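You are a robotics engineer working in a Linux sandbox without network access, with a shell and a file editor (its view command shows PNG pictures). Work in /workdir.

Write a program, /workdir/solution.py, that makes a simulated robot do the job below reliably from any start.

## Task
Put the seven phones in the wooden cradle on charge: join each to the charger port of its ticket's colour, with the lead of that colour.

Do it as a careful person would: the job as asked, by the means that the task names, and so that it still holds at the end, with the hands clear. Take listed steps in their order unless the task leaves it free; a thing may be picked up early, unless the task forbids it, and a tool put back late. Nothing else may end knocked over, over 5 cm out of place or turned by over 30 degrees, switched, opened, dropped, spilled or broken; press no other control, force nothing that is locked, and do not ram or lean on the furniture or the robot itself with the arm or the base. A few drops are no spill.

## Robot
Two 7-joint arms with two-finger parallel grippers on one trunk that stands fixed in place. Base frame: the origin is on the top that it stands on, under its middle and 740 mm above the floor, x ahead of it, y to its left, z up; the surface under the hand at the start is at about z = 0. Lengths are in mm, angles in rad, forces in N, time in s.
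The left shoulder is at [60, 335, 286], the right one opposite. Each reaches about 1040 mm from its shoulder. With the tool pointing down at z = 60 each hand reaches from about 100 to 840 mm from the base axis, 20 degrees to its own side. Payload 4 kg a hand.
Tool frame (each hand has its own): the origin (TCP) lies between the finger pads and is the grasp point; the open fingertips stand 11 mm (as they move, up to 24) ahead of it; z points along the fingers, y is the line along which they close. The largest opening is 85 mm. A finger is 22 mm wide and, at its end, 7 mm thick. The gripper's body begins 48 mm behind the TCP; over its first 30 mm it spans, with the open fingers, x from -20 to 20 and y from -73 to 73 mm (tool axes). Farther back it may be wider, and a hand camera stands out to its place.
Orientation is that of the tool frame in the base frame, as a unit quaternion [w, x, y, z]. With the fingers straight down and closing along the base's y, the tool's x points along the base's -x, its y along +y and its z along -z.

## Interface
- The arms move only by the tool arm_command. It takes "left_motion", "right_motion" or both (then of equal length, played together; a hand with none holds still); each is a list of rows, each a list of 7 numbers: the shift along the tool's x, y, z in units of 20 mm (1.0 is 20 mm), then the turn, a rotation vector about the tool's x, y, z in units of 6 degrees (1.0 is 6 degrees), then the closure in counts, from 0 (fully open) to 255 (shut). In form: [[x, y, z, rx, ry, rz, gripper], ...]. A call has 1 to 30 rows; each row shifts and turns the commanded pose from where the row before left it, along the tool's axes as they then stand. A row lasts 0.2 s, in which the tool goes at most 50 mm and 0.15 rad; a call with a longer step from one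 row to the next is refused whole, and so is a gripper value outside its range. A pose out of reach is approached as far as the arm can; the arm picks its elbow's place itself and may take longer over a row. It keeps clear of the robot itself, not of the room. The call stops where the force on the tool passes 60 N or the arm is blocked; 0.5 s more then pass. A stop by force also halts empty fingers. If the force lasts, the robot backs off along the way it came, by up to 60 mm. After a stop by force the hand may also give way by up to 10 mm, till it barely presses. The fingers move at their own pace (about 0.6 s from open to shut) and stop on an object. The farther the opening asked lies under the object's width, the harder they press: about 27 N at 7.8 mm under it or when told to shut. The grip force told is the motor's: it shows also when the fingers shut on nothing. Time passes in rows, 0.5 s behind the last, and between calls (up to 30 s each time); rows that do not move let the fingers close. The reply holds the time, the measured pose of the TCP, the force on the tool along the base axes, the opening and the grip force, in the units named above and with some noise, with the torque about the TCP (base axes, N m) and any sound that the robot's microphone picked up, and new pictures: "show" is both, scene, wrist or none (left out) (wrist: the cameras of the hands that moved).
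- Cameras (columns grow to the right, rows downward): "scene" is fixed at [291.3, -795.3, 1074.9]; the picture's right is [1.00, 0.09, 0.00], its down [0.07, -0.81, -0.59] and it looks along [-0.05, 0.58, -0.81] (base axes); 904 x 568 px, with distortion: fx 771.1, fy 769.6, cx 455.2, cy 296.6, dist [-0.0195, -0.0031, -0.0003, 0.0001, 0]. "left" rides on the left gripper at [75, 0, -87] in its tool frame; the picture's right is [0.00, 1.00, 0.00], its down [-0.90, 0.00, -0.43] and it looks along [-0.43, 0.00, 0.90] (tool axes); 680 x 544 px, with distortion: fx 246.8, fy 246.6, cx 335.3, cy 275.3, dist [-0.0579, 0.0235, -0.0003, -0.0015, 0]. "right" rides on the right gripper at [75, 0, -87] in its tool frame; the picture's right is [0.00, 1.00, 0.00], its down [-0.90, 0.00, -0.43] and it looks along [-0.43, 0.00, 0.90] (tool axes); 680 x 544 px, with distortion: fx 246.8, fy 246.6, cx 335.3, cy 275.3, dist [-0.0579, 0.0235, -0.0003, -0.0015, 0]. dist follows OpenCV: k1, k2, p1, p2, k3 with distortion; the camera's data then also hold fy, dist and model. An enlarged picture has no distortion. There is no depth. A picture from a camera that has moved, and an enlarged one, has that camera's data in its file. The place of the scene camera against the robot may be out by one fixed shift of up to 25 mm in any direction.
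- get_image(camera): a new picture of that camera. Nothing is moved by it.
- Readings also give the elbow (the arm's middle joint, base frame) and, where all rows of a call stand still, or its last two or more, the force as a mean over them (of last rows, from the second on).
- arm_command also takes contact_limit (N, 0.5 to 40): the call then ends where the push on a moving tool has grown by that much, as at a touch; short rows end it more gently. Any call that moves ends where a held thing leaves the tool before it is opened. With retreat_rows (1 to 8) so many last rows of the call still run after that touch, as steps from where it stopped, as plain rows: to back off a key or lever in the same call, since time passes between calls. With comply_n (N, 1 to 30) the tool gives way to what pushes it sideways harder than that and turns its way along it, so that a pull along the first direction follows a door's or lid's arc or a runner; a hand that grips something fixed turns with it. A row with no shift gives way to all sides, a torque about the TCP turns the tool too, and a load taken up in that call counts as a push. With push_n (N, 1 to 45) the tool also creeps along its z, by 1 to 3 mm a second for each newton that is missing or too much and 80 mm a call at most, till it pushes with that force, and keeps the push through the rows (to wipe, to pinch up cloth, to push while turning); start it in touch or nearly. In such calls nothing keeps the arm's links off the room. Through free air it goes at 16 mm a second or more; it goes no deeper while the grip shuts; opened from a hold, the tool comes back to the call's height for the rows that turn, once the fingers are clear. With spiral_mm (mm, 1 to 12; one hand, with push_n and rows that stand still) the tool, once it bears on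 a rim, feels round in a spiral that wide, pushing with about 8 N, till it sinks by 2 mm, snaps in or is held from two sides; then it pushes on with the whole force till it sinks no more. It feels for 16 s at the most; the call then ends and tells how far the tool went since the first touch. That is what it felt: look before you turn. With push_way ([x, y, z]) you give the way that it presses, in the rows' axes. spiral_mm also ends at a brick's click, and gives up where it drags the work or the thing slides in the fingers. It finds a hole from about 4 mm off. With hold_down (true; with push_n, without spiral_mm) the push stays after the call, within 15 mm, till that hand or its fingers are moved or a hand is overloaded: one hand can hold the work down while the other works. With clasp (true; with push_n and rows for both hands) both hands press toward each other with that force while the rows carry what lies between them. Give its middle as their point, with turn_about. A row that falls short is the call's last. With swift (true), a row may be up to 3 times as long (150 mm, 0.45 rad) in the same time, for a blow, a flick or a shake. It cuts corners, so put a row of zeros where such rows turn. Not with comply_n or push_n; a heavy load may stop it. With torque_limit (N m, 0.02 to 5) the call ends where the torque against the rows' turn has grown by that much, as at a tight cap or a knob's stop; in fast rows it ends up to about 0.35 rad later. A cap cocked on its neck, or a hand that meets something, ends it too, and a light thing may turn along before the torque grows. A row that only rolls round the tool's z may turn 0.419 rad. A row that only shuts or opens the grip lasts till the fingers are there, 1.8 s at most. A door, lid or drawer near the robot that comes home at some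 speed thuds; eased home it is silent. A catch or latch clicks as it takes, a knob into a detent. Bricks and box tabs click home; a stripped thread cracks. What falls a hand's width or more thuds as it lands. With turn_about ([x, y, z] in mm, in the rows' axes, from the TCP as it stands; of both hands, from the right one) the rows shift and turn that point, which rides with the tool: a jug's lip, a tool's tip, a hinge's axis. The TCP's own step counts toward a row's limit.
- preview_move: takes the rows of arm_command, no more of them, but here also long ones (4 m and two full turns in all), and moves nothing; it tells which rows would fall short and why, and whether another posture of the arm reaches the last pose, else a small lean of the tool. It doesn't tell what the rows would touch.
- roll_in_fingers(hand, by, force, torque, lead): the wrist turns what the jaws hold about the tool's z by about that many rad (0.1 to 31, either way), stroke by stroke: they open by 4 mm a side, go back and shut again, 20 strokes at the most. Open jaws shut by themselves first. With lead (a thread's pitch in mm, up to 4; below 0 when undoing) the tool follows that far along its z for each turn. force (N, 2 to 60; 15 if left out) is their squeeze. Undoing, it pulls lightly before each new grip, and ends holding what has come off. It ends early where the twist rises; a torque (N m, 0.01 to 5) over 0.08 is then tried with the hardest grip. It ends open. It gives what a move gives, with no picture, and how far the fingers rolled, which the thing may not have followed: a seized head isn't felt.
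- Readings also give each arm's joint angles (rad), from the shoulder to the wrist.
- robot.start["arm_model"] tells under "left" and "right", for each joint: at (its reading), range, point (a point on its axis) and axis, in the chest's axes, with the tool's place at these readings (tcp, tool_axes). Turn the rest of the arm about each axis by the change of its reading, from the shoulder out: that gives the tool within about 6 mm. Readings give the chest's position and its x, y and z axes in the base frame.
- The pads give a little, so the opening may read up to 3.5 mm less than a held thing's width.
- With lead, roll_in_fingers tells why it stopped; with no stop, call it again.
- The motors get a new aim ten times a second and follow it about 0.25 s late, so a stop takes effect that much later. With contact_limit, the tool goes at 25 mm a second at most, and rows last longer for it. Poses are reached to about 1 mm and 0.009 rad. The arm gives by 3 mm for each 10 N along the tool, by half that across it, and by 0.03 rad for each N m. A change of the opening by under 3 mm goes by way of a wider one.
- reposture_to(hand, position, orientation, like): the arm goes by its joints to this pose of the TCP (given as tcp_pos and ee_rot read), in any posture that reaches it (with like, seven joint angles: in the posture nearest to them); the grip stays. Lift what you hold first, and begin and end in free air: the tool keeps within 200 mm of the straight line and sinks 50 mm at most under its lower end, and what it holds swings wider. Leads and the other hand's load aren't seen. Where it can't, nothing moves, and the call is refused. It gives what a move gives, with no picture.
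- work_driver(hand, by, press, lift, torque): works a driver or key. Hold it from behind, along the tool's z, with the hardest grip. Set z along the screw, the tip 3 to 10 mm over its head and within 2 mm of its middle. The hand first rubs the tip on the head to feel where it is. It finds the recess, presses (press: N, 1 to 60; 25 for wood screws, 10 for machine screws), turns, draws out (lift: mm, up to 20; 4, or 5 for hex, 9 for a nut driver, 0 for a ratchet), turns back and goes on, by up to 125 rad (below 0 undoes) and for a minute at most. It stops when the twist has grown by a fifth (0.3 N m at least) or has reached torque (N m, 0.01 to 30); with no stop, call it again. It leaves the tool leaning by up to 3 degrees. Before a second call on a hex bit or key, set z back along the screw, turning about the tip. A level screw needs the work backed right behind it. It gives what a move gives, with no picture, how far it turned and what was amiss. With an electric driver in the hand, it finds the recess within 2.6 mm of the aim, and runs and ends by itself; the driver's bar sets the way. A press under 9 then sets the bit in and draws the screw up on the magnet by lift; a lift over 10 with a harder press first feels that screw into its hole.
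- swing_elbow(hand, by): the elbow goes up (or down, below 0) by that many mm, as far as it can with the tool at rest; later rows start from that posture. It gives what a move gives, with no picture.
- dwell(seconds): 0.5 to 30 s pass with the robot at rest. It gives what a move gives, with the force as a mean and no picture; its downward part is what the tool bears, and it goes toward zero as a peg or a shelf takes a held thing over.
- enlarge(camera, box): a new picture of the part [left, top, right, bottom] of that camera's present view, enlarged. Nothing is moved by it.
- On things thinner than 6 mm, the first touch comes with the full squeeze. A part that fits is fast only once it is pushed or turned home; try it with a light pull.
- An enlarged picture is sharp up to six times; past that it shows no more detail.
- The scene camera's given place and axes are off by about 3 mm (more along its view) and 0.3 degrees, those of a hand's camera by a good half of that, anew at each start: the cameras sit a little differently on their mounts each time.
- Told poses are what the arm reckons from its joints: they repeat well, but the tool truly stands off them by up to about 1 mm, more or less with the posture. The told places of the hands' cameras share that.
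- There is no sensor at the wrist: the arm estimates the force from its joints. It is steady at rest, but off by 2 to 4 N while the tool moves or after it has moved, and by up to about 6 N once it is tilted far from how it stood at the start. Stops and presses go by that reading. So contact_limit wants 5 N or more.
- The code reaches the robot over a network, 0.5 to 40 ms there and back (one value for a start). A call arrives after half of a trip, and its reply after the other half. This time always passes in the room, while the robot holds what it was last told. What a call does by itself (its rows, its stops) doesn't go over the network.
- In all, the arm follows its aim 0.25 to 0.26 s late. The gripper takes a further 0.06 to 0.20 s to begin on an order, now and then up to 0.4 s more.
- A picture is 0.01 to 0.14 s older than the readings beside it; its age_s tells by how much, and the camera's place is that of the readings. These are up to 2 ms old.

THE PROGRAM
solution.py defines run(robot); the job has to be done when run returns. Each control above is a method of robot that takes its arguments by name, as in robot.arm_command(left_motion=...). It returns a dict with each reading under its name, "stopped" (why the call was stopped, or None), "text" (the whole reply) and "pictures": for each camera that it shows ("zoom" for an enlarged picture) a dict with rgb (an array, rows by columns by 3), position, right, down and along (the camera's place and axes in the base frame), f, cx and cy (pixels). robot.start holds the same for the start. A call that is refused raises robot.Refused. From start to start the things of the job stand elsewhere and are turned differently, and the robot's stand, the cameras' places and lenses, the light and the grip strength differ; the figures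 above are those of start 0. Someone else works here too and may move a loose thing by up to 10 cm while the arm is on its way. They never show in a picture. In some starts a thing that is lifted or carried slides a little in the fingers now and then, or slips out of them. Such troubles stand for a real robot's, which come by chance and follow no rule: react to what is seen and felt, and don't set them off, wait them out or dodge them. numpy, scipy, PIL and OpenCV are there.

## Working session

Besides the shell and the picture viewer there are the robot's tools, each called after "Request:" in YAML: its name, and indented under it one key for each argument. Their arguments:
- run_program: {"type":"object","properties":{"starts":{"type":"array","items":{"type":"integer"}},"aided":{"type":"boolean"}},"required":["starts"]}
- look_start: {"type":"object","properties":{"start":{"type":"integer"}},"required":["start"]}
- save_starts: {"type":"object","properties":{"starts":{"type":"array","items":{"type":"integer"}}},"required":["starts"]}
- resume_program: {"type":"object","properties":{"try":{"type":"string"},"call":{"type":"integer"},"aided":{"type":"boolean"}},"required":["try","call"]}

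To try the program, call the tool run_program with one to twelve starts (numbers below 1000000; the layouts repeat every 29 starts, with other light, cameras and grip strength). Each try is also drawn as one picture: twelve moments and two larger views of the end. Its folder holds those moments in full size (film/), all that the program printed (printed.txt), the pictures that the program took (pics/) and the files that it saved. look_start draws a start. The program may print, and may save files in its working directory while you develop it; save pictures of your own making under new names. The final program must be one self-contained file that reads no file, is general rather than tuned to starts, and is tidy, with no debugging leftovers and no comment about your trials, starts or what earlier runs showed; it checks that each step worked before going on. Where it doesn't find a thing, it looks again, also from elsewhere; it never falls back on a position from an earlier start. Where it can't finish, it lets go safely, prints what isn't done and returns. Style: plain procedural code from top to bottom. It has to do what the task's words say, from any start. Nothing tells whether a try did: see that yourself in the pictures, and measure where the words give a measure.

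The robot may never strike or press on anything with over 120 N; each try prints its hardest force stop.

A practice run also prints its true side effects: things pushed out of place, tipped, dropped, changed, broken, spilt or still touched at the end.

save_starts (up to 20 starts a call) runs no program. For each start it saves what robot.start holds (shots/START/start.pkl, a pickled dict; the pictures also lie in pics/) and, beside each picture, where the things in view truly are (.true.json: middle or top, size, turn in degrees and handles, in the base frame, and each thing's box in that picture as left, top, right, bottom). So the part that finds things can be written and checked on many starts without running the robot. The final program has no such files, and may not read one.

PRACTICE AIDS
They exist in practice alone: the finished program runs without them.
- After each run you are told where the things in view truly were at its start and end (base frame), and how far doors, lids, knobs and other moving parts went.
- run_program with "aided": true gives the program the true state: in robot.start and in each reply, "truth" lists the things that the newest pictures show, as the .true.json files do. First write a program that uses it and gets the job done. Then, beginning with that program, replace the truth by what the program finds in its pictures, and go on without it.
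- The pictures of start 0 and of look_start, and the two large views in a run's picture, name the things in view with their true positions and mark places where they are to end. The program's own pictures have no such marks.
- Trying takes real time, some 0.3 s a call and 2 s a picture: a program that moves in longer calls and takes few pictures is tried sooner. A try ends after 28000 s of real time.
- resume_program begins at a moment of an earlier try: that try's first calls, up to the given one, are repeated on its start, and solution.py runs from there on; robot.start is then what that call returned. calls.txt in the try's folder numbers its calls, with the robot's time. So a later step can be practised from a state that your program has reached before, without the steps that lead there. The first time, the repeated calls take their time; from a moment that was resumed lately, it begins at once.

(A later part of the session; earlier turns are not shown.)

```bash
cd /workdir && ls && wc -l src/*.py && cat w/build.sh && cat w/dev.py && diff -r src src_025
```

```text
pics
runs
shots
solution.py
src
src_016
src_019b
src_022
src_025
src_old
start0
w
   49 src/00_head.py
  204 src/20_pictures.py
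  144 src/30_robot.py
  145 src/40_survey.py
  116 src/45_bench.py
  123 src/50_plugs.py
  166 src/60_grasp.py
  147 src/70_insert.py
  206 src/90_run.py
 1300 total
#!/bin/sh
# usage: build.sh [final | extra.py ...]
cd /workdir
if [ "$1" = final ]; then cat src/*.py > solution.py; else cat src/*.py w/dev.py "$@" > solution.py; fi
python3 -m py_compile solution.py && rm -rf __pycache__ && wc -l solution.py


# ================= DEV ONLY =================
from builtins import print as _print
import pickle as _pickle, copy as _copy, time as _time
_D = SimpleNamespace(n=0, clock=0.0, log=open('log.txt', 'w'), rec=open('rec.pkl', 'wb'), depth=0, wall=470, setbacks=0, limit=10, steps=16, truth=None)
np.set_printoptions(precision=2, suppress=True, linewidth=200)
def _lite(v, d=0):
        if 'rgb' in v: return {k: x for k, x in v.items() if not (isinstance(x, np.ndarray) and x.size > 20)}
        if 'pictures' in v: return {k: x for k, x in v.items() if k in ('stopped', 'clock')}
        return {k: _lite(x, d+1) for k, x in v.items()}
    if isinstance(v, SimpleNamespace):
        return SimpleNamespace(**{k: _lite(x, d+1) for k, x in vars(v).items() if k not in ('robot', 'lens', 'bare', 'setbacks') and not (k == 'leads' and hasattr(v, 'bare')) and not (isinstance(x, np.ndarray) and x.size > 30000) and not callable(x)})
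    if isinstance(v, (list, tuple)): return type(v)(_lite(x, d+1) for x in v)
    if callable(v): return None
    return v
def _short(v):
        if 'rgb' in v: return 'pic%s' % v.get('n')
        if 'pictures' in v: return 'reply(%s)' % v['stopped']
        return '{%d}' % len(v)
    if isinstance(v, SimpleNamespace):
        if hasattr(v, 'side'): return v.name
        if hasattr(v, 'hands'): return 'job'
        if hasattr(v, 'bare'): return ''
        out = []
        for k, x in vars(v).items():
            if k == 'axes' and x is not None:
                a = x if x[2, 2] > -0.5 else FINGERS_DOWN @ x
                out.append('ypr' + str(np.degrees(angles_of(a)).round(1)))
            elif k in ('colour', 'kind', 'centre'): out.append(_short(x))
            else: out.append(k + '=' + _short(x))
        return '<' + ' '.join(out) + '>'
    if isinstance(v, (list, tuple)):
        return '[%d]' % len(v) if len(v) > 4 else '(' + ', '.join(_short(x) for x in v) + ')'
    if isinstance(v, np.ndarray): return str(v) if v.size <= 4 else 'A%s' % (v.shape,)
    if isinstance(v, (float, np.floating)): return '%.2f' % v
    return str(v)
def LOG(*a):
    print('#%d t%.0f' % (_D.n, _D.clock), '  ' * _D.depth, *[x if isinstance(x, str) else _short(x) for x in a], file=_D.log, flush=True)
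def _watch(name):
    f = globals().get(name)
    if f is None: return
    def g(*a, **k):
        before, n0 = _copy.deepcopy(_lite(a)), _D.n
        args = ' '.join(_short(x) for x in a if not (isinstance(x, SimpleNamespace) and hasattr(x, 'hands')))
        if name in _OUTER: LOG('>' + name, args)
        if name == 'work_on' and a[0].leads[a[1]].steps >= _D.steps: raise SystemError('too many steps')
        _D.depth += 1
        try: r = f(*a, **k)
        finally: _D.depth -= 1
        if name == 'look_at_held': LOG(name, a[0].held, r)
        elif name == 'map_bench': LOG(name)
        elif name == 'take_grip': LOG('picked w', a[1].width)
        elif name == 'seat_gap': LOG(name, a[2], a[3], r)
        else: LOG(name, '' if name in _OUTER or name in _NOARGS else args, '=', r)
        if name == 'find_ports': _D.wall = r['red', 'wide'].centre[1] + 500
        _pickle.dump((name, n0, _D.n, before, _lite(r)), _D.rec); _D.rec.flush()
        return r
    globals()[name] = g
_OUTER = ('work_on', 'lay_aside', 'start_lead', 'finish_lead', 'lay_out', 'unplug', 'plug_in')
_NOARGS = ('fit_fingers', 'fit_row', 'measure_port', 'plugs_in_views', 'plan_grip', 'find_ports', 'map_bench', 'lead_in_the_way', 'free_strip', 'guesses_on', 'take_grip', 'way_past_cables', 'plug_lies_near')
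for _n in _NOARGS + _OUTER + ('look_at_held', 'seat_gap'): _watch(_n)
def print(*a, **k):
    if 'file' in k: return _print(*a, **k)
    LOG('PRINT', *[str(x) for x in a])
    if a and str(a[0]).startswith('Setback'):
        _D.setbacks += 1
        if _D.setbacks > _D.limit: raise SystemError('too many setbacks')
    else: _print(*a)
_prepared = prepared
def prepared(hand, pic):
    pic.update(n=_D.n, balance=hand.balance, hand=hand.name, tcp=hand.position, tool=hand.axes, width=hand.width)
    _pickle.dump(('pic', _D.n, _D.n, None, _lite(dict(pic, position=pic['position'] - hand.axes @ hand.camera_error))), _D.rec)
    return _prepared(hand, pic)
class _Robot:
    def __init__(self, robot): self.r, self.start, self.Refused = robot, robot.start, robot.Refused
    def __getattr__(self, name):
        def call(**k):
            _D.n += 1
            r = getattr(self.r, name)(**k)
            _D.clock = r.get('clock', _D.clock)
            h = 'left' if 'left_motion' in k else 'right'
            extra = [l for l in r['text'].split('\n') if l.strip() and not l.startswith(('left', 'right', 'chest', 'clock', 'stops so far', 'hardest press'))]
            if name == 'arm_command' and (r['stopped'] or extra or 'contact_limit' in k or 'push_n' in k or np.linalg.norm(r[h + '_force']) > 8):
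                LOG('move', h, np.array(r[h + '_tcp_pos']), 'F', np.array(r[h + '_force']), 'w', r[h + '_grip_width'], ' | '.join(extra).replace('the force on the tool changed by as much as was asked','limit').split('; the commanded')[0][:200])
            if name == 'swing_elbow' or name == 'arm_command' and h == 'left' and r['left_elbow'][1] > _D.wall - 20: LOG('ELBOW', name, 'rel %.0f' % (r['left_elbow'][1] - _D.wall + 500), np.array(r['left_elbow']), np.array(r['left_tcp_pos']), 'j7', r['left_joint angles'][6], extra if name == 'swing_elbow' else '')
            if name == 'arm_command' and r[h + '_elbow'][2] < 330: LOG('LOWELBOW', h, np.array(r[h + '_elbow']), np.array(r[h + '_tcp_pos']))
            return r
        return call
def DEV_SNAP(job):
    job.hands[0].robot.get_image(camera='scene'); LOG('scene')
_run = run
def run(robot):
    t = _time.time()
    try: _run(_Robot(robot)); robot.enlarge(camera='scene', box=[400, 60, 760, 400])
    except SystemError as e: _print(e)
    finally: LOG('END real', _time.time() - t, 'cpu', _time.process_time())
diff -r src/00_head.py src_025/00_head.py
13c13
< HUES = {"red": (-2, 16, 0.38), "orange": (28, 14, 0.42), "yellow": (57, 15, 0.4),
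---
> HUES = {"red": (-2, 16, 0.38), "orange": (26, 12, 0.42), "yellow": (54, 16, 0.4),
diff -r src/20_pictures.py src_025/20_pictures.py
66,72d65
< def with_glare(vivid, pale):
<     """A mask of vivid pixels, together with the pale patches of which they make up a fair share."""
<     _, parts = cv2.connectedComponents(np.uint8(pale | vivid))
<     shares = np.bincount(parts.ravel(), vivid.ravel()) / np.maximum(np.bincount(parts.ravel()), 1)
<     return vivid | (shares > 0.12)[parts]
< 
< 
78d70
<     rgb = raw * balance.astype(np.float32)
80,82c72,74
<     clipped = np.clip((raw - 0.9) / 0.08, 0, 1) * (raw.min(2, keepdims=True) < 0.7)
<     restored = rgb + clipped * np.maximum(np.float32(1.65 * level) - rgb, 0)
<     hue, saturation, value = cv2.split(cv2.cvtColor(restored, cv2.COLOR_RGB2HSV))
---
>     clipped = (raw > 0.97).any(2, keepdims=True) & (raw > 0.93) & (raw.min(2, keepdims=True) < 0.65)
>     rgb = raw * balance.astype(np.float32)
>     hue, saturation, value = cv2.split(cv2.cvtColor(np.maximum(rgb, clipped * np.float32(1.75 * level)), cv2.COLOR_RGB2HSV))
84,94c76,84
<     labels[(saturation < 0.2) & (value > min(1.3 * level, 0.84))] = number_of("white")
<     for colour, (middle, spread, least) in HUES.items():
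<         near = (np.abs(wrapped(hue - middle, 360)) < spread) & (value > 0.4 * level)
<         mask = near & ((saturation > least) | (chroma(rgb, colour) > 0.42 * level))
<         if colour != "green":
<             mask = with_glare(mask, near & (saturation > 0.17) & (value > level))
<         if colour in ("orange", "yellow"):
<             # The blurred rims of redder leads have these hues too.
<             mask = cv2.morphologyEx(np.uint8(mask), cv2.MORPH_OPEN, cv2.getStructuringElement(cv2.MORPH_CROSS, (3, 3))) > 0
<         labels[mask] = number_of(colour)
<     pic.update(balanced=rgb, grey=rgb.mean(2), hue=hue, saturation=saturation, labels=labels)
---
>     for number, colour in enumerate(COLOURS, 1):
>         if colour == "white":
>             labels[(saturation < 0.2) & (value > min(1.3 * level, 0.84))] = number
>         else:
>             middle, spread, least = HUES[colour]
>             near = np.abs(wrapped(hue - middle, 360)) < spread
>             vivid = (saturation > least) | (chroma(rgb, colour) > 0.42 * level)
>             labels[near & vivid & (value > 0.4 * level)] = number
>     pic.update(balanced=rgb, grey=rgb.mean(2), hue=hue, labels=labels)
diff -r src/40_survey.py src_025/40_survey.py
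42c42
<             hand.camera_error = hand.camera_error + error
---
>             hand.camera_error = error
```

```bash
cd /workdir && cat src/00_head.py src/20_pictures.py
```

```text
"""Joins seven phones to the charger ports of their tickets' colours, each with the lead of that colour."""
import itertools
from types import SimpleNamespace

import cv2
import numpy as np
from scipy.ndimage import gaussian_filter1d, label, maximum_filter, maximum_filter1d
from scipy.optimize import linear_sum_assignment
from scipy.spatial.transform import Rotation

COLOURS = ("red", "orange", "yellow", "green", "blue", "purple", "white")
# Middle hue, hue spread (degrees) and least saturation of each colour.
HUES = {"red": (-2, 16, 0.38), "orange": (28, 14, 0.42), "yellow": (57, 15, 0.4),
        "green": (122, 20, 0.47), "blue": (224, 17, 0.42), "purple": (278, 30, 0.3)}
BENCH_RGB = np.array([76.0, 111.0, 93.5])
BENCH = len(COLOURS) + 1

# Lengths are in mm. A plug has a coloured body (length, width, height) with a metal tip ahead of it.
BODY = {"wide": np.array([23.0, 16.0, 8.0]), "narrow": np.array([23.0, 12.5, 6.0])}
TIP = {"wide": 9.0, "narrow": 6.5}
ROUNDING = 1.6
CABLE = 3.6
# A lead springs into a U; laid down gently, its narrow plug comes to lie this far to the right of the wide one.
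SPREAD = 56.0
# The rows of ports: pitch, height, light frame (width, height), and the colour marks on top
# (height, distance behind the port, least and greatest area).
ROWS = {"wide": SimpleNamespace(pitch=50.0, height=26.0, frame=(13.8, 6.2), top=40.5, behind=12.5, area=(380, 850)),
        "narrow": SimpleNamespace(pitch=76.0, height=72.5, frame=(10.4, 4.6), top=79.0, behind=25.0, area=(900, 3000))}

FINGERS_DOWN = np.diag([-1.0, 1.0, -1.0])
SHOULDER = np.array([60.0, 335.0, 286.0])
REACH, WRIST = (250.0, 722.0), 305.0
FINGERTIP = 23.9
# The hand's bulk at some heights over the fingertips: ahead, behind, beside the opening, height.
GRIPPER = ((11, 11, 7, 0), (11, 11, 14, 10), (19, 19, 22, 38), (22, 22, 45, 66), (45, 100, 45, 110), (55, 55, 45, 300))
CAMERA = np.array([75.0, 0.0, -87.5])
CLEAR_HEIGHT, HANG_HEIGHT = 138.0, 410.0
X, Y, Z = np.eye(3)
# So many steps are spent on one lead at the most.
STEPS = 24

# In the charger's frame (ahead of its face, left of its middle): the room between the walls, and the
# charger and the cradle as boxes (near side, half width, top).
ROOM = np.array([300.0, 555.0])
FURNITURE = ((0.0, 200.0, 41.0), (60.0, 285.0, 95.0))


class Setback(Exception):
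    """A step did not work out."""


# ---------------------------------------------------------------- geometry

def attitude(yaw=0.0, pitch=0.0, roll=0.0):
    """Axes of a plug or port: x points ahead, z up; a positive pitch raises the nose."""
    return Rotation.from_euler("ZYX", [yaw, -pitch, roll]).as_matrix()


def angles_of(axes):
    yaw, dip, roll = Rotation.from_matrix(axes).as_euler("ZYX")
    return yaw, -dip, roll


def wrapped(angle, period=2 * np.pi):
    return (angle + period / 2) % period - period / 2


def project(pic, points):
    rel = np.asarray(points, float) - pic["position"]
    depth = np.maximum(rel @ pic["along"], 1.0)
    x, y = rel @ pic["right"] / depth, rel @ pic["down"] / depth
    if pic.get("dist") is not None:
        k1, k2, p1, p2, k3 = pic["dist"]
        r2 = x * x + y * y
        gain = 1 + r2 * (k1 + r2 * (k2 + r2 * k3))
        x, y = (x * gain + 2 * p1 * x * y + p2 * (r2 + 2 * x * x),
                y * gain + 2 * p2 * x * y + p1 * (r2 + 2 * y * y))
    return np.stack([pic["cx"] + pic["f"] * x, pic["cy"] + pic.get("fy", pic["f"]) * y], -1)


def sample(image, pixels, smooth=True, outside=0):
    """Values of an image at an array of (column, row) places."""
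    flat = np.asarray(pixels, np.float32).reshape(-1, 2)
    count = len(flat)
    table = np.resize(flat, (count // 512 + 1, 512, 2))
    values = cv2.remap(image, table, None, cv2.INTER_LINEAR if smooth else cv2.INTER_NEAREST,
                       borderValue=outside)
    return values.reshape(-1, *image.shape[2:])[:count].reshape(*np.shape(pixels)[:-1], *image.shape[2:])


def grid(origin, first, second, first_steps, second_steps):
    """Points of a plane: rows run along the first axis, columns along the second."""
    return (np.asarray(origin, float) + np.asarray(first_steps)[:, None, None] * np.asarray(first)
            + np.asarray(second_steps)[None, :, None] * np.asarray(second))


def pixels_per_mm(pic, point):
    return pic["f"] / max((point - pic["position"]) @ pic["along"], 1.0)


# ---------------------------------------------------------------- colours

def bench_colour(rgb):
    """Middle colour of the green bench top in a picture, or None if little of it shows."""
    small = rgb[::4, ::4].astype(np.float32) / 255
    hue, saturation, value = cv2.split(cv2.cvtColor(small, cv2.COLOR_RGB2HSV))
    bench = (hue > 120) & (hue < 185) & (saturation > 0.2) & (saturation < 0.48) & (value > 0.18)
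    return np.median(small[bench], 0) if bench.mean() > 0.04 else None


def chroma(rgb, colour):
    return rgb[..., 1] - rgb[..., 2] if colour == "green" else np.ptp(rgb, axis=2)


def with_glare(vivid, pale):
    """A mask of vivid pixels, together with the pale patches of which they make up a fair share."""
    _, parts = cv2.connectedComponents(np.uint8(pale | vivid))
    shares = np.bincount(parts.ravel(), vivid.ravel()) / np.maximum(np.bincount(parts.ravel()), 1)
    return vivid | (shares > 0.12)[parts]


def add_colours(pic, balance):
    """Adds to a picture its colour-balanced channels and what each pixel shows: a lead colour, BENCH or 0."""
    raw = cv2.GaussianBlur(pic["rgb"].astype(np.float32) / 255, (0, 0), 0.7)
    bench = bench_colour(pic["rgb"])
    level = float((bench * balance).max()) if bench is not None else 0.42
    rgb = raw * balance.astype(np.float32)
    # An overexposed channel of a vivid colour is taken to be as bright as the bench's brightness suggests.
    clipped = np.clip((raw - 0.9) / 0.08, 0, 1) * (raw.min(2, keepdims=True) < 0.7)
    restored = rgb + clipped * np.maximum(np.float32(1.65 * level) - rgb, 0)
    hue, saturation, value = cv2.split(cv2.cvtColor(restored, cv2.COLOR_RGB2HSV))
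    labels = BENCH * ((hue > 120) & (hue < 185) & (saturation > 0.15) & (value > 0.3 * level)).astype(np.uint8)
    labels[(saturation < 0.2) & (value > min(1.3 * level, 0.84))] = number_of("white")
    for colour, (middle, spread, least) in HUES.items():
        near = (np.abs(wrapped(hue - middle, 360)) < spread) & (value > 0.4 * level)
        mask = near & ((saturation > least) | (chroma(rgb, colour) > 0.42 * level))
        if colour != "green":
            mask = with_glare(mask, near & (saturation > 0.17) & (value > level))
        if colour in ("orange", "yellow"):
            # The blurred rims of redder leads have these hues too.
            mask = cv2.morphologyEx(np.uint8(mask), cv2.MORPH_OPEN, cv2.getStructuringElement(cv2.MORPH_CROSS, (3, 3))) > 0
        labels[mask] = number_of(colour)
    pic.update(balanced=rgb, grey=rgb.mean(2), hue=hue, saturation=saturation, labels=labels)


def number_of(colour):
    return COLOURS.index(colour) + 1


def labels_at(pic, points):
    return sample(pic["labels"], project(pic, points), smooth=False)


def colour_strength(pic, colour):
    """An image that is bright where the picture has the given lead colour."""
    rgb = pic["balanced"]
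    if colour == "white":
        return rgb.min(2)
    middle, spread, _ = HUES[colour]
    excess = np.maximum(np.abs(wrapped(pic["hue"] - middle, 360)) - spread, 0)
    return (np.maximum(chroma(rgb, colour), 0) * np.exp(-(excess / 10) ** 2)).astype(np.float32)


# ---------------------------------------------------------------- fitting known shapes to pictures

def edge_offsets(image, pixels, normals, reach, line):
    """Along each normal: where the image falls most steeply, or with line, where a thin bright line lies."""
    steps = np.arange(-np.ceil(reach) - 4, np.ceil(reach) + 4.1, 0.5)
    along = normals[:, ::-1] * [1, -1]
    profiles = np.mean([sample(image, (pixels + k * along)[:, None] + steps[:, None] * normals[:, None],
                               outside=np.nan) for k in (-1.5, 0, 1.5)], 0)
    response = np.nan_to_num(-gaussian_filter1d(profiles, 3.2 if line else 2.0, order=2 if line else 1))
    inside = np.abs(steps) <= reach
    best = np.argmax(response * inside * (1 - 0.5 * (steps / reach) ** 2), 1).clip(1, len(steps) - 2)
    before, peak, after = (response[np.arange(len(best)), best + k] for k in (-1, 0, 1))
    is_peak = (peak >= before) & (peak >= after) & (peak > 0)
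    shift = 0.25 * (after - before) / np.maximum(2 * peak - before - after, 1e-9)
    return steps[best] + shift * is_peak, peak * is_peak


def fit_shape(views, outline, centre, axes, spread, reaches, line=False):
    """Moves a rigid shape until its outline lies on the edges in the (picture, image) views.

    spread tells how far the first guess may be off: three shifts and three turns in its own axes.
    Returns the centre, the axes and the share of the outline that lies on an edge.
    """
    def placed(x):
        return centre + axes @ x[:3], axes @ Rotation.from_rotvec(x[3:]).as_matrix()

    def misses(x):
        c, a = placed(x)
        return np.concatenate([((project(pic, c + points @ a.T) - goals) * normals).sum(1)
                               for pic, points, goals, normals in matches])

    x, spread, share = np.zeros(6), np.asarray(spread, float), 0.0
    for reach in reaches:
        matches, weights = [], []
        c, a = placed(x)
        for pic, image in views:
            points, normals = outline(pic, c, a)
            pixels = project(pic, c + points @ a.T)
            offsets, strength = edge_offsets(image, pixels, normals, max(reach * pixels_per_mm(pic, c), 2), line)
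            matches.append((pic, points, pixels + offsets[:, None] * normals, normals))
            weights.append(np.clip(strength / max(np.percentile(strength, 70), 1e-4) * 2 - 0.3, 0, 1))
        weights = np.concatenate(weights)
        tolerance = max(0.3 * reach * pixels_per_mm(views[0][0], c), 0.8)
        for _ in range(3):
            miss = misses(x)
            slopes = np.stack([(misses(x + 1e-3 * step) - miss) / 1e-3 for step in np.diag(spread)], 1)
            trust = weights / (1 + (miss / tolerance) ** 2) * 40 / len(miss)
            x -= spread * np.linalg.solve(slopes.T @ (slopes * trust[:, None]) + np.eye(6),
                                          slopes.T @ (trust * miss) + x / spread)
        near = max(0.4 * pixels_per_mm(views[0][0], c), 1.2)
        share = np.mean((weights > 0.1) * np.exp(-(misses(x) / near) ** 2))
    return *placed(x), share


def stroke_outline(strokes, spacing):
    """Outline of straight strokes, each a start, an end and a direction toward its darker side."""
    points, sides = [], []
    for start, end, side in strokes:
        count = int(np.linalg.norm(np.subtract(end, start)) / spacing) + 2
        points.append(np.linspace(start, end, count))
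        sides.append(np.tile(side, (count, 1)))
    runs = np.concatenate([np.gradient(p, axis=0) for p in points])
    points, sides = np.concatenate(points), np.concatenate(sides)

    def outline(pic, centre, axes):
        here, ahead, beside = (project(pic, centre + (points + 0.1 * d) @ axes.T) for d in (0, runs, sides))
        normals = (ahead - here)[:, ::-1] * [1, -1]
        normals *= np.sign(((beside - here) * normals).sum(1))[:, None]
        return points, normals / np.linalg.norm(normals, axis=1)[:, None]
    return outline


def best_shift(pic, image, outline, centre, axes, first, second, line=False):
    """The sum of one of the first and one of the second shifts that best puts an outline on the image's edges."""
    points, normals = outline(pic, centre, axes)
    points = centre + points @ axes.T
    pixels, scale = project(pic, points), pixels_per_mm(pic, centre)
    soft = cv2.GaussianBlur(image, (0, 0), max(0.15 * scale, 0.7))
    gap = max((0.8 if line else 0.4) * scale, 1.8) * normals
    one, two = (project(pic, points + shifts[:, None]) - pixels for shifts in (first, second))
    moved = pixels + one[:, None] + two[None]
    inner, outer = sample(soft, moved - gap), sample(soft, moved + gap)
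    contrast = sample(soft, moved) - np.maximum(inner, outer) if line else inner - outer
    scores = np.clip(contrast, -0.02, 0.06).mean(2) / 0.06
    i, j = np.unravel_index(np.argmax(scores), scores.shape)
    return first[i] + second[j], scores[i, j]


def steps_along(direction, reach, step):
    return np.arange(-reach, reach + 0.01, step)[:, None] * direction
```

```bash
cd /workdir && cat src/30_robot.py src/40_survey.py src/45_bench.py
```

```text
# ---------------------------------------------------------------- moving and looking

def tool_axes(yaw=0.0, pitch=0.0, roll=0.0):
    return attitude(yaw, pitch, roll) @ FINGERS_DOWN


def new_hand(robot, name):
    side = 1 if name == "left" else -1
    hand = SimpleNamespace(robot=robot, name=name, side=side, shoulder=SHOULDER * (1, side, 1), grip=0, held=None,
                           lens=robot.start["pictures"][name], camera_error=np.zeros(3), balance=np.ones(3),
                           elbow_limit=np.inf, heard_pop=False)
    take_readings(hand, robot.start)
    return hand


def take_readings(hand, reply):
    w, x, y, z = reply[hand.name + "_ee_rot"]
    hand.axes = Rotation.from_quat([x, y, z, w]).as_matrix()
    hand.position = np.array(reply[hand.name + "_tcp_pos"], float)
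    hand.force = np.array(reply[hand.name + "_force"], float)
    hand.joints = reply[hand.name + "_joint angles"]
    hand.elbow = reply[hand.name + "_elbow"]
    hand.width = reply[hand.name + "_grip_width"]
    hand.heard_pop |= "pop" in reply["text"]


def play(hand, rows, **options):
    """Plays rows in as many calls as they need; only a move that feels for a touch may be stopped."""
    for first in range(0, len(rows), 30):
        reply = hand.robot.arm_command(**{hand.name + "_motion": rows[first:first + 30]}, **options)
        take_readings(hand, reply)
        if reply["stopped"] and not options:
            raise Setback(reply["stopped"])
        if reply["stopped"]:
            break
        if hand.elbow[1] > hand.elbow_limit and hand.position[2] > 60:
            take_readings(hand, hand.robot.swing_elbow(hand=hand.name, by=120))
    return reply


def still_rows(hand, count):
    return [[0, 0, 0, 0, 0, 0, hand.grip]] * count


def wrist_angles(hand, axes, about=1.9):
    """Yaw, pitch and roll of the tool; the wrist turns far outward and little inward, so the yaw is counted so."""
    yaw, pitch, roll = angles_of(axes @ FINGERS_DOWN)
    return np.array([hand.side * (about + wrapped(hand.side * yaw - about)), pitch, roll])


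def move(hand, *stations, step=45.0, rest=0, gentle=False, **options):
    """Takes the tool through stations (position, axes) along straight lines; a gentle move sets nothing swinging."""
    rows, position, axes = [], hand.position, hand.axes
    angles = wrist_angles(hand, axes, 2.6 - hand.joints[6])
    for goal, goal_axes in stations:
        goal_angles = wrist_angles(hand, goal_axes)
        count = int(max(np.linalg.norm(goal - position) / step, np.linalg.norm(goal_angles - angles) / 0.125)) + 1
        shares = np.convolve(np.ones(count), [1, 2, 3, 4, 4, 3, 2, 1] if gentle else [20]) / (20 * count)
        for share, done in zip(shares, np.cumsum(shares)):
            next_axes = tool_axes(*(angles + done * (goal_angles - angles)))
            turn = Rotation.from_matrix(axes.T @ next_axes).as_rotvec()
            rows.append([*(share * (goal - position) @ axes / 20).tolist(), *(np.degrees(turn) / 6).tolist(), hand.grip])
            axes = next_axes
        position, angles = goal, goal_angles
    return play(hand, rows + still_rows(hand, rest), **options)


def in_reach(hand, position, axes=FINGERS_DOWN):
    return REACH[0] < np.linalg.norm(position - WRIST * axes[:, 2] - hand.shoulder) < REACH[1]


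def leaning(hand, position, axes):
    """A station at the position, with the tool tilted as far as the arm needs to get there."""
    out = position - hand.shoulder
    hinge = np.cross(out, Z) * np.sign(np.linalg.norm(out[:2]) - np.mean(REACH))
    for tilt in np.arange(0, 0.8, 0.05):
        tilted = Rotation.from_rotvec(tilt * hinge / np.linalg.norm(hinge)).as_matrix() @ axes
        if in_reach(hand, position, tilted):
            break
    return position, tilted


def glide(hand, position, axes, step=40.0):
    move(hand, leaning(hand, position, axes), step=step, gentle=True)


def shift(hand, by, **options):
    return move(hand, (hand.position + by, hand.axes), **options)


def set_opening(hand, width):
    """Chooses the opening for the rows to come."""
    hand.grip = int(round(np.clip(255 * (1 - width / 85), 0, 255)))


def work_fingers(hand, width):
    set_opening(hand, width)
    play(hand, still_rows(hand, 3))


def at_height(position, height):
    return np.array([position[0], position[1], height], float)


def travel(hand, position, axes, **options):
    """Goes to a pose by way of a height that clears everything on the bench."""
    stations = [(np.asarray(position, float), axes)]
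    if position[2] < CLEAR_HEIGHT:
        stations.insert(0, (at_height(position, CLEAR_HEIGHT), axes))
    if hand.position[2] < CLEAR_HEIGHT - 5:
        stations.insert(0, (at_height(hand.position, CLEAR_HEIGHT), hand.axes))
    return move(hand, *stations, **options)


def take_home_posture(hand):
    """Brings the arm to a posture with the elbow up, from which the wrist turns freely over the bench."""
    if hand.position[2] < CLEAR_HEIGHT + 60:
        move(hand, (at_height(hand.position, CLEAR_HEIGHT + 100), hand.axes))
    take_readings(hand, hand.robot.reposture_to(hand=hand.name, position=[400, hand.side * 200, 260],
                                                orientation=[0, 0, 1, 0], like=[0, 0.3, -0.4, 1.7, 0.1, 1.2, 2.7]))


def prepared(hand, pic):
    pic["position"] = pic["position"] - hand.axes @ hand.camera_error
    add_colours(pic, hand.balance)
    return pic


def look(hand):
    return prepared(hand, hand.robot.get_image(camera=hand.name)["pictures"][hand.name])


def look_at(hand, point, span):
    """An enlarged picture of the hand's camera, about span mm wide at the given point."""
    x, y, z = hand.axes.T
    view = dict(hand.lens, position=hand.position + hand.axes @ (CAMERA - hand.camera_error),
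                right=y, down=-0.903 * x - 0.43 * z, along=0.903 * z - 0.43 * x)
    whole = np.array(hand.lens["rgb"].shape[1::-1])
    size = whole * min(span * pixels_per_mm(view, point) / whole[0], 1)
    corner = np.clip(project(view, point) - size / 2, 0, whole - size)
    box = [int(v) for v in (*corner, *(corner + size))]
    return prepared(hand, hand.robot.enlarge(camera=hand.name, box=box)["pictures"]["zoom"])


# ---------------------------------------------------------------- the cameras and the ports

def finger_outline(width):
    """Edges of the finger pads on the camera's side, in the tool's frame."""
    strokes = []
    for s in (-1, 1):
        inner, outer = s * (width / 2 + 1.5), s * (width / 2 + 6.5)
        strokes += [((11, inner, -11), (11, inner, 18), -s * Y), ((11, outer, -11), (11, outer, 9), s * Y)]
        strokes += 3 * [((11, inner + 0.7 * s, -13.2), (11, outer - 0.7 * s, -13.2), -Z),
                        ((11, outer + 0.7 * s, 11.4), (11, outer + 3.7 * s, 11.4), -Z)]
    return stroke_outline(strokes, 1.0)


def fit_fingers(pic, position, axes, width):
    """How far the fingers appear off their true place, in the tool's frame, and how well they fit."""
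    ray = position - pic["position"]
    starts = []
    for depth in steps_along(ray / np.linalg.norm(ray), 10, 2.5):
        offset, score = best_shift(pic, pic["grey"], finger_outline(width), position + depth, axes,
                                   steps_along(pic["right"], 8, 0.4), steps_along(pic["down"], 10, 0.4))
        starts.append((score, position + depth + offset))
    start = max(starts, key=lambda found: found[0])[1]
    fits = [fit_shape([(pic, pic["grey"])], finger_outline(width + error), start, axes,
                      [5, 5, 5, 1e-4, 1e-4, 1e-4], [1.2, 0.8, 0.5, 0.4]) for error in np.arange(-0.4, 0.41, 0.1)]
    centre, _, share = max(fits, key=lambda fit: fit[2])
    return (centre - position) @ axes, share


def calibrate_camera(hand):
    """Takes the camera's colour cast from the bench and the error of its place from the fingers."""
    set_opening(hand, 18.5)
    for x, y in ((250, 200), (220, 150), (280, 250)):
        travel(hand, np.array([x, hand.side * y, 130.0]), tool_axes(), rest=3)
        pic = look_at(hand, hand.position + hand.axes @ (11, 0, 3), 68)
        bench = bench_colour(pic["rgb"])
        if bench is not None:
            hand.balance = BENCH_RGB / BENCH_RGB[1] * bench[1] / bench
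        error, share = fit_fingers(pic, hand.position, hand.axes, hand.width)
        if share > 0.7:
            hand.camera_error = hand.camera_error + error
            break
    set_opening(hand, 85)


def colour_marks(pic, row):
    """Hues (None for white) and places of the patches that have the size of a row's marks, taken to lie at their height."""
    points = grid(row.top * Z, X, Y, np.arange(200, 680.0), np.arange(-500, 500.0))
    labels, hues = labels_at(pic, points), sample(pic["hue"], project(pic, points), smooth=False)
    marks = []
    for number, colour in enumerate(COLOURS, 1):
        mask = cv2.morphologyEx(np.uint8(labels == number), cv2.MORPH_OPEN, np.ones((9, 9), np.uint8))
        count, parts, stats, middles = cv2.connectedComponentsWithStats(mask)
        for part in range(1, count):
            (_, _, across, deep, area), (j, i) = stats[part], middles[part].round().astype(int)
            if row.area[0] < area < row.area[1] and area > 0.6 * across * deep and across > 0.5 * row.pitch:
                hue = None if colour == "white" else np.median((hues[parts == part] + 40) % 360 - 40)
                marks.append((hue, points[i, j]))
    return marks


def line_up(marks, pitch):
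    """Finds the marks that form an even row; returns its middle, its yaw and each colour's offset, or None."""
    places, best = np.array([place for _, place in marks]), [[]]
    coloured = np.array([hue is not None for hue, _ in marks])
    for start, end in itertools.permutations(places, 2):
        if end[1] - start[1] > 5 * pitch and abs(np.linalg.norm(end - start) - 6 * pitch) < 0.2 * pitch:
            slots = [np.flatnonzero(coloured & (np.linalg.norm(places - slot, axis=1) < 0.2 * pitch))
                     for slot in np.linspace(start, end, 7)]
            best = max(best, slots, key=lambda found: sum(len(members) > 0 for members in found))
    filled = [slot for slot, members in enumerate(best) if len(members)]
    if len(filled) != len(COLOURS) - 1:
        return None
    hues = np.array([np.median([marks[member][0] for member in best[slot]]) for slot in filled])
    errors = hues[:, None] - [middle for middle, _, _ in HUES.values()]
    chosen, colours = linear_sum_assignment(errors ** 2)
    if np.abs(errors[chosen, colours]).max() > 35:
        return None
    slots = {list(HUES)[colour]: slot - 3 for slot, colour in zip(filled, colours)}
    run, middle = np.polyfit(list(slots.values()), [np.median(places[best[slot]], 0) for slot in filled], 1)
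    slots["white"] = -sum(slots.values())
    return middle, np.arctan2(-run[0], run[1]), {colour: pitch * slot for colour, slot in slots.items()}


def frame_outline(size, offsets=(0,)):
    """Outline of the light frames round ports that stand side by side."""
    y, z = np.array(size) / 2
    strokes = []
    for offset, s in itertools.product(offsets, (-1, 1)):
        strokes += [((0, offset - y + 1, s * z), (0, offset + y - 1, s * z), Z),
                    ((0, offset + s * y, 1.2 - z), (0, offset + s * y, z - 1.2), Y)]
        strokes += strokes[-1:]
    return stroke_outline(strokes, 0.5 * len(offsets) ** 0.5)


def fit_row(pics, row, centre, axes):
    """Refines a row of ports by its frames; returns its centre, its axes and how well it fits."""
    def outline(pic, c, a):
        offsets = row.pitch * np.arange(-3, 4)
        columns = project(pic, c + offsets[:, None] * a[:, 1])[:, 0]
        return frame_outline(row.frame, offsets[np.abs(columns / pic["grey"].shape[1] - 0.5) < 0.48])(pic, c, a)

    starts = [best_shift(pic, pic["grey"], outline, centre, axes, steps_along(axes[:, 0], 16, 0.5),
                         steps_along(axes[:, 1], 7, 0.5), line=True)[0] for pic in pics]
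    return fit_shape([(pic, pic["grey"]) for pic in pics], outline, centre + np.mean(starts, 0), axes,
                     [3, 3, 2, 0.004, 1e-4, 0.02], [2.5, 1.8, 1.2, 1.0, 1.0], line=True)


def find_rows(hands):
    """Looks for the charger's labels and the phones' tickets, from new places until both rows are seen."""
    marks, rows = {kind: [] for kind in ROWS}, {}
    for x, y, z, pitch in ((420, 140, 220, 0.1), (480, 170, 230, 0.0), (300, 200, 170, 0.45), (400, 100, 280, 0.2)):
        for hand in hands:
            travel(hand, np.array([x, hand.side * y, z], float), tool_axes(pitch=pitch), rest=2)
            pic = look(hand)
            for kind, row in ROWS.items():
                marks[kind] += colour_marks(pic, row)
        rows = {kind: line_up(marks[kind], row.pitch) for kind, row in ROWS.items()}
        if all(rows.values()):
            return rows
    raise Setback("the charger's labels or the phones' tickets were not found")


def find_ports(hands):
    """Returns the centre and the axes of the port for each (colour, kind of plug)."""
    ports = {}
    for kind, (middle, yaw, offsets) in find_rows(hands).items():
        row, axes = ROWS[kind], attitude(yaw)
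        centre = at_height(middle - row.behind * axes[:, 0], row.height)
        for back in (40, 70, 20):
            pics = []
            for hand in hands:
                spot = centre + hand.side * 1.8 * row.pitch * axes[:, 1]
                travel(hand, at_height(spot - back * X + hand.side * 30 * Y, 130), tool_axes(pitch=0.3), rest=2)
                pics.append(look_at(hand, spot, 3.4 * row.pitch))
            found, found_axes, share = fit_row(pics, row, centre, axes)
            if share > 0.3:
                break
        else:
            raise Setback(f"the ports for the {kind} plugs were not found")
        for colour, offset in offsets.items():
            ports[colour, kind] = SimpleNamespace(centre=at_height(found + offset * found_axes[:, 1], row.height),
                                                  axes=attitude(angles_of(found_axes)[0]))
    return ports


# ---------------------------------------------------------------- the bench round the charger

def on_bench(job, ahead, left, height=0.0):
    return at_height(job.charger.centre + job.charger.axes @ (ahead, left, 0), height)


def from_charger(job, points):
    """How far points lie ahead of the charger's face and left of its middle, and their height."""
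    return (points - at_height(job.charger.centre, 0)) @ job.charger.axes


def in_furniture(job, points, margin=2.0):
    ahead, left, height = np.moveaxis(from_charger(job, points), -1, 0)
    boxes = [(ahead > near - margin) & (np.abs(left) < half + margin) & (height < top + margin)
             for near, half, top in FURNITURE]
    return np.any([*boxes, ahead > ROOM[0], left > ROOM[1]], 0)


def hand_for(job, *places):
    """The hand that has the shorter reach to the farthest of the places."""
    return min(job.hands, key=lambda hand: max(np.linalg.norm(place - hand.shoulder) for place in places))


def rest_hands(job, but=None):
    for hand in job.hands:
        place = np.array([310.0, 330.0, 260.0] if hand.side > 0 else [250.0, -520.0, 260.0])
        if hand is not but and np.linalg.norm(hand.position - place) > 30:
            travel(hand, place, tool_axes(yaw=hand.side * 1.3))


def use_hand(job, hand):
    """Gets the other hand out of this one's way, and this one's elbow up."""
    rest_hands(job, but=hand)
    if abs(hand.joints[2]) > 0.75:
        take_home_posture(hand)


def tool_yaw(job, hand, spot, heading):
    """A yaw at which the fingers close across a heading, without the elbow swinging out to the wall."""
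    room = (ROOM[1] - 35 - hand.side * from_charger(job, spot)[1]) / 300
    least = max(0.35 - np.arcsin(np.clip(room, -1, 1)), -1.0)
    return hand.side * max(least - 0.3 + (hand.side * heading - least + 0.3) % np.pi, least)


def close_views(job, hand, spot, heading):
    """Three enlarged pictures of a spot; the last is taken with the fingers right above it."""
    axes = attitude(tool_yaw(job, hand, spot, heading))
    pics = []
    set_opening(hand, 85)
    for ahead, sides in ((65, (50, -50)), (0, (0,))):
        corners = [spot + axes @ (ahead + a, side + b, 0) for a in (-45, 45) for b in (-80, 80) for side in sides]
        excess = np.maximum(from_charger(job, np.array(corners))[:, :2].max(0) - ROOM, 0)
        for side in sides:
            place = spot + axes @ (ahead, hand.side * side, 0) - job.charger.axes[:, :2] @ excess
            travel(hand, *leaning(hand, at_height(place, CLEAR_HEIGHT + max(spot[2] - 20, 0)), axes @ FINGERS_DOWN), rest=1)
            pics.append(look_at(hand, spot, 150))
    return pics


def thin_parts(mask):
    """The parts of a mask with 1 mm cells that can be pieces of a lead."""
    count, parts, stats, _ = cv2.connectedComponentsWithStats(np.uint8(mask))
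    keep = stats[:, cv2.CC_STAT_AREA] > 160
    keep[parts[cv2.distanceTransform(np.uint8(mask), cv2.DIST_L2, 5) > 16]] = False
    keep[parts[:, 0]] = False
    return keep[parts] & mask


def map_bench(job):
    """Looks down on the bench; returns level points 1 mm apart, which of them are bare and which show each lead."""
    hand = job.hands[0]
    use_hand(job, hand)
    set_opening(hand, 85)
    points = grid(on_bench(job, 0, 0, 3), X, Y, np.arange(-370, ROOM[0] + 10), np.arange(-390, ROOM[1]))
    labels, distances = [], []
    for ahead, left, yaw in ((40, 400, np.pi / 2), (-150, 150, 0), (-150, -150, 0)):
        spot = on_bench(job, ahead, left)
        travel(hand, *leaning(hand, spot + attitude(yaw) @ (45, 0, 330), tool_axes(yaw)), rest=1)
        labels.append(labels_at(look_at(hand, spot, 580), points))
        distances.append(np.abs((points - spot) @ attitude(yaw) / (232, 290, 1e3)).max(2))
    labels = np.choose(np.argmin(distances, 0), labels) * ~in_furniture(job, points)
    return SimpleNamespace(points=points, bare=labels == BENCH,
                           leads={colour: thin_parts(labels == number_of(colour)) for colour in COLOURS})


def grown(mask, by):
    return cv2.distanceTransform(np.uint8(~mask), cv2.DIST_L2, 5) <= by


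def lies_over(bench, upper, lower):
    """Whether one lead hides a stretch of another."""
    bridge = grown(bench.leads[upper], 3) & grown(bench.leads[lower], 14)
    pieces, joined = (cv2.connectedComponents(np.uint8(mask))[0]
                      for mask in (bench.leads[lower], bench.leads[lower] | bridge))
    return joined < pieces


def topmost(bench, colour, loose):
    """The loose lead that has to be lifted first to free the one of this colour."""
    passed = [colour]
    while uppers := [upper for upper in loose if upper not in passed and lies_over(bench, upper, passed[-1])]:
        passed.append(uppers[0])
    return passed[-1]


def free_strip(job, bench, colour):
    """How far ahead there is room for a lead to lie crosswise, left of the cradle; None if there is none."""
    ahead, left, _ = np.moveaxis(from_charger(job, bench.points), -1, 0)
    taken = ~(bench.bare | grown(bench.leads[colour], 6)) & (left > 305) & (left < 520)
    taken = cv2.morphologyEx(np.uint8(taken), cv2.MORPH_OPEN, np.ones((2, 2), np.uint8)).sum(1) > 4
    middles = ahead[:, len(left[0]) // 2]
    room = np.array([np.abs(middles[taken] - middle).min(initial=99) for middle in middles])
    room *= [middle < ROOM[0] - 64 and in_reach(job.hands[0], on_bench(job, middle - 36, 470, FINGERTIP)) for middle in middles]
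    return middles[room >= min(room.max(), 50)].max() if room.max() > 32 else None
```

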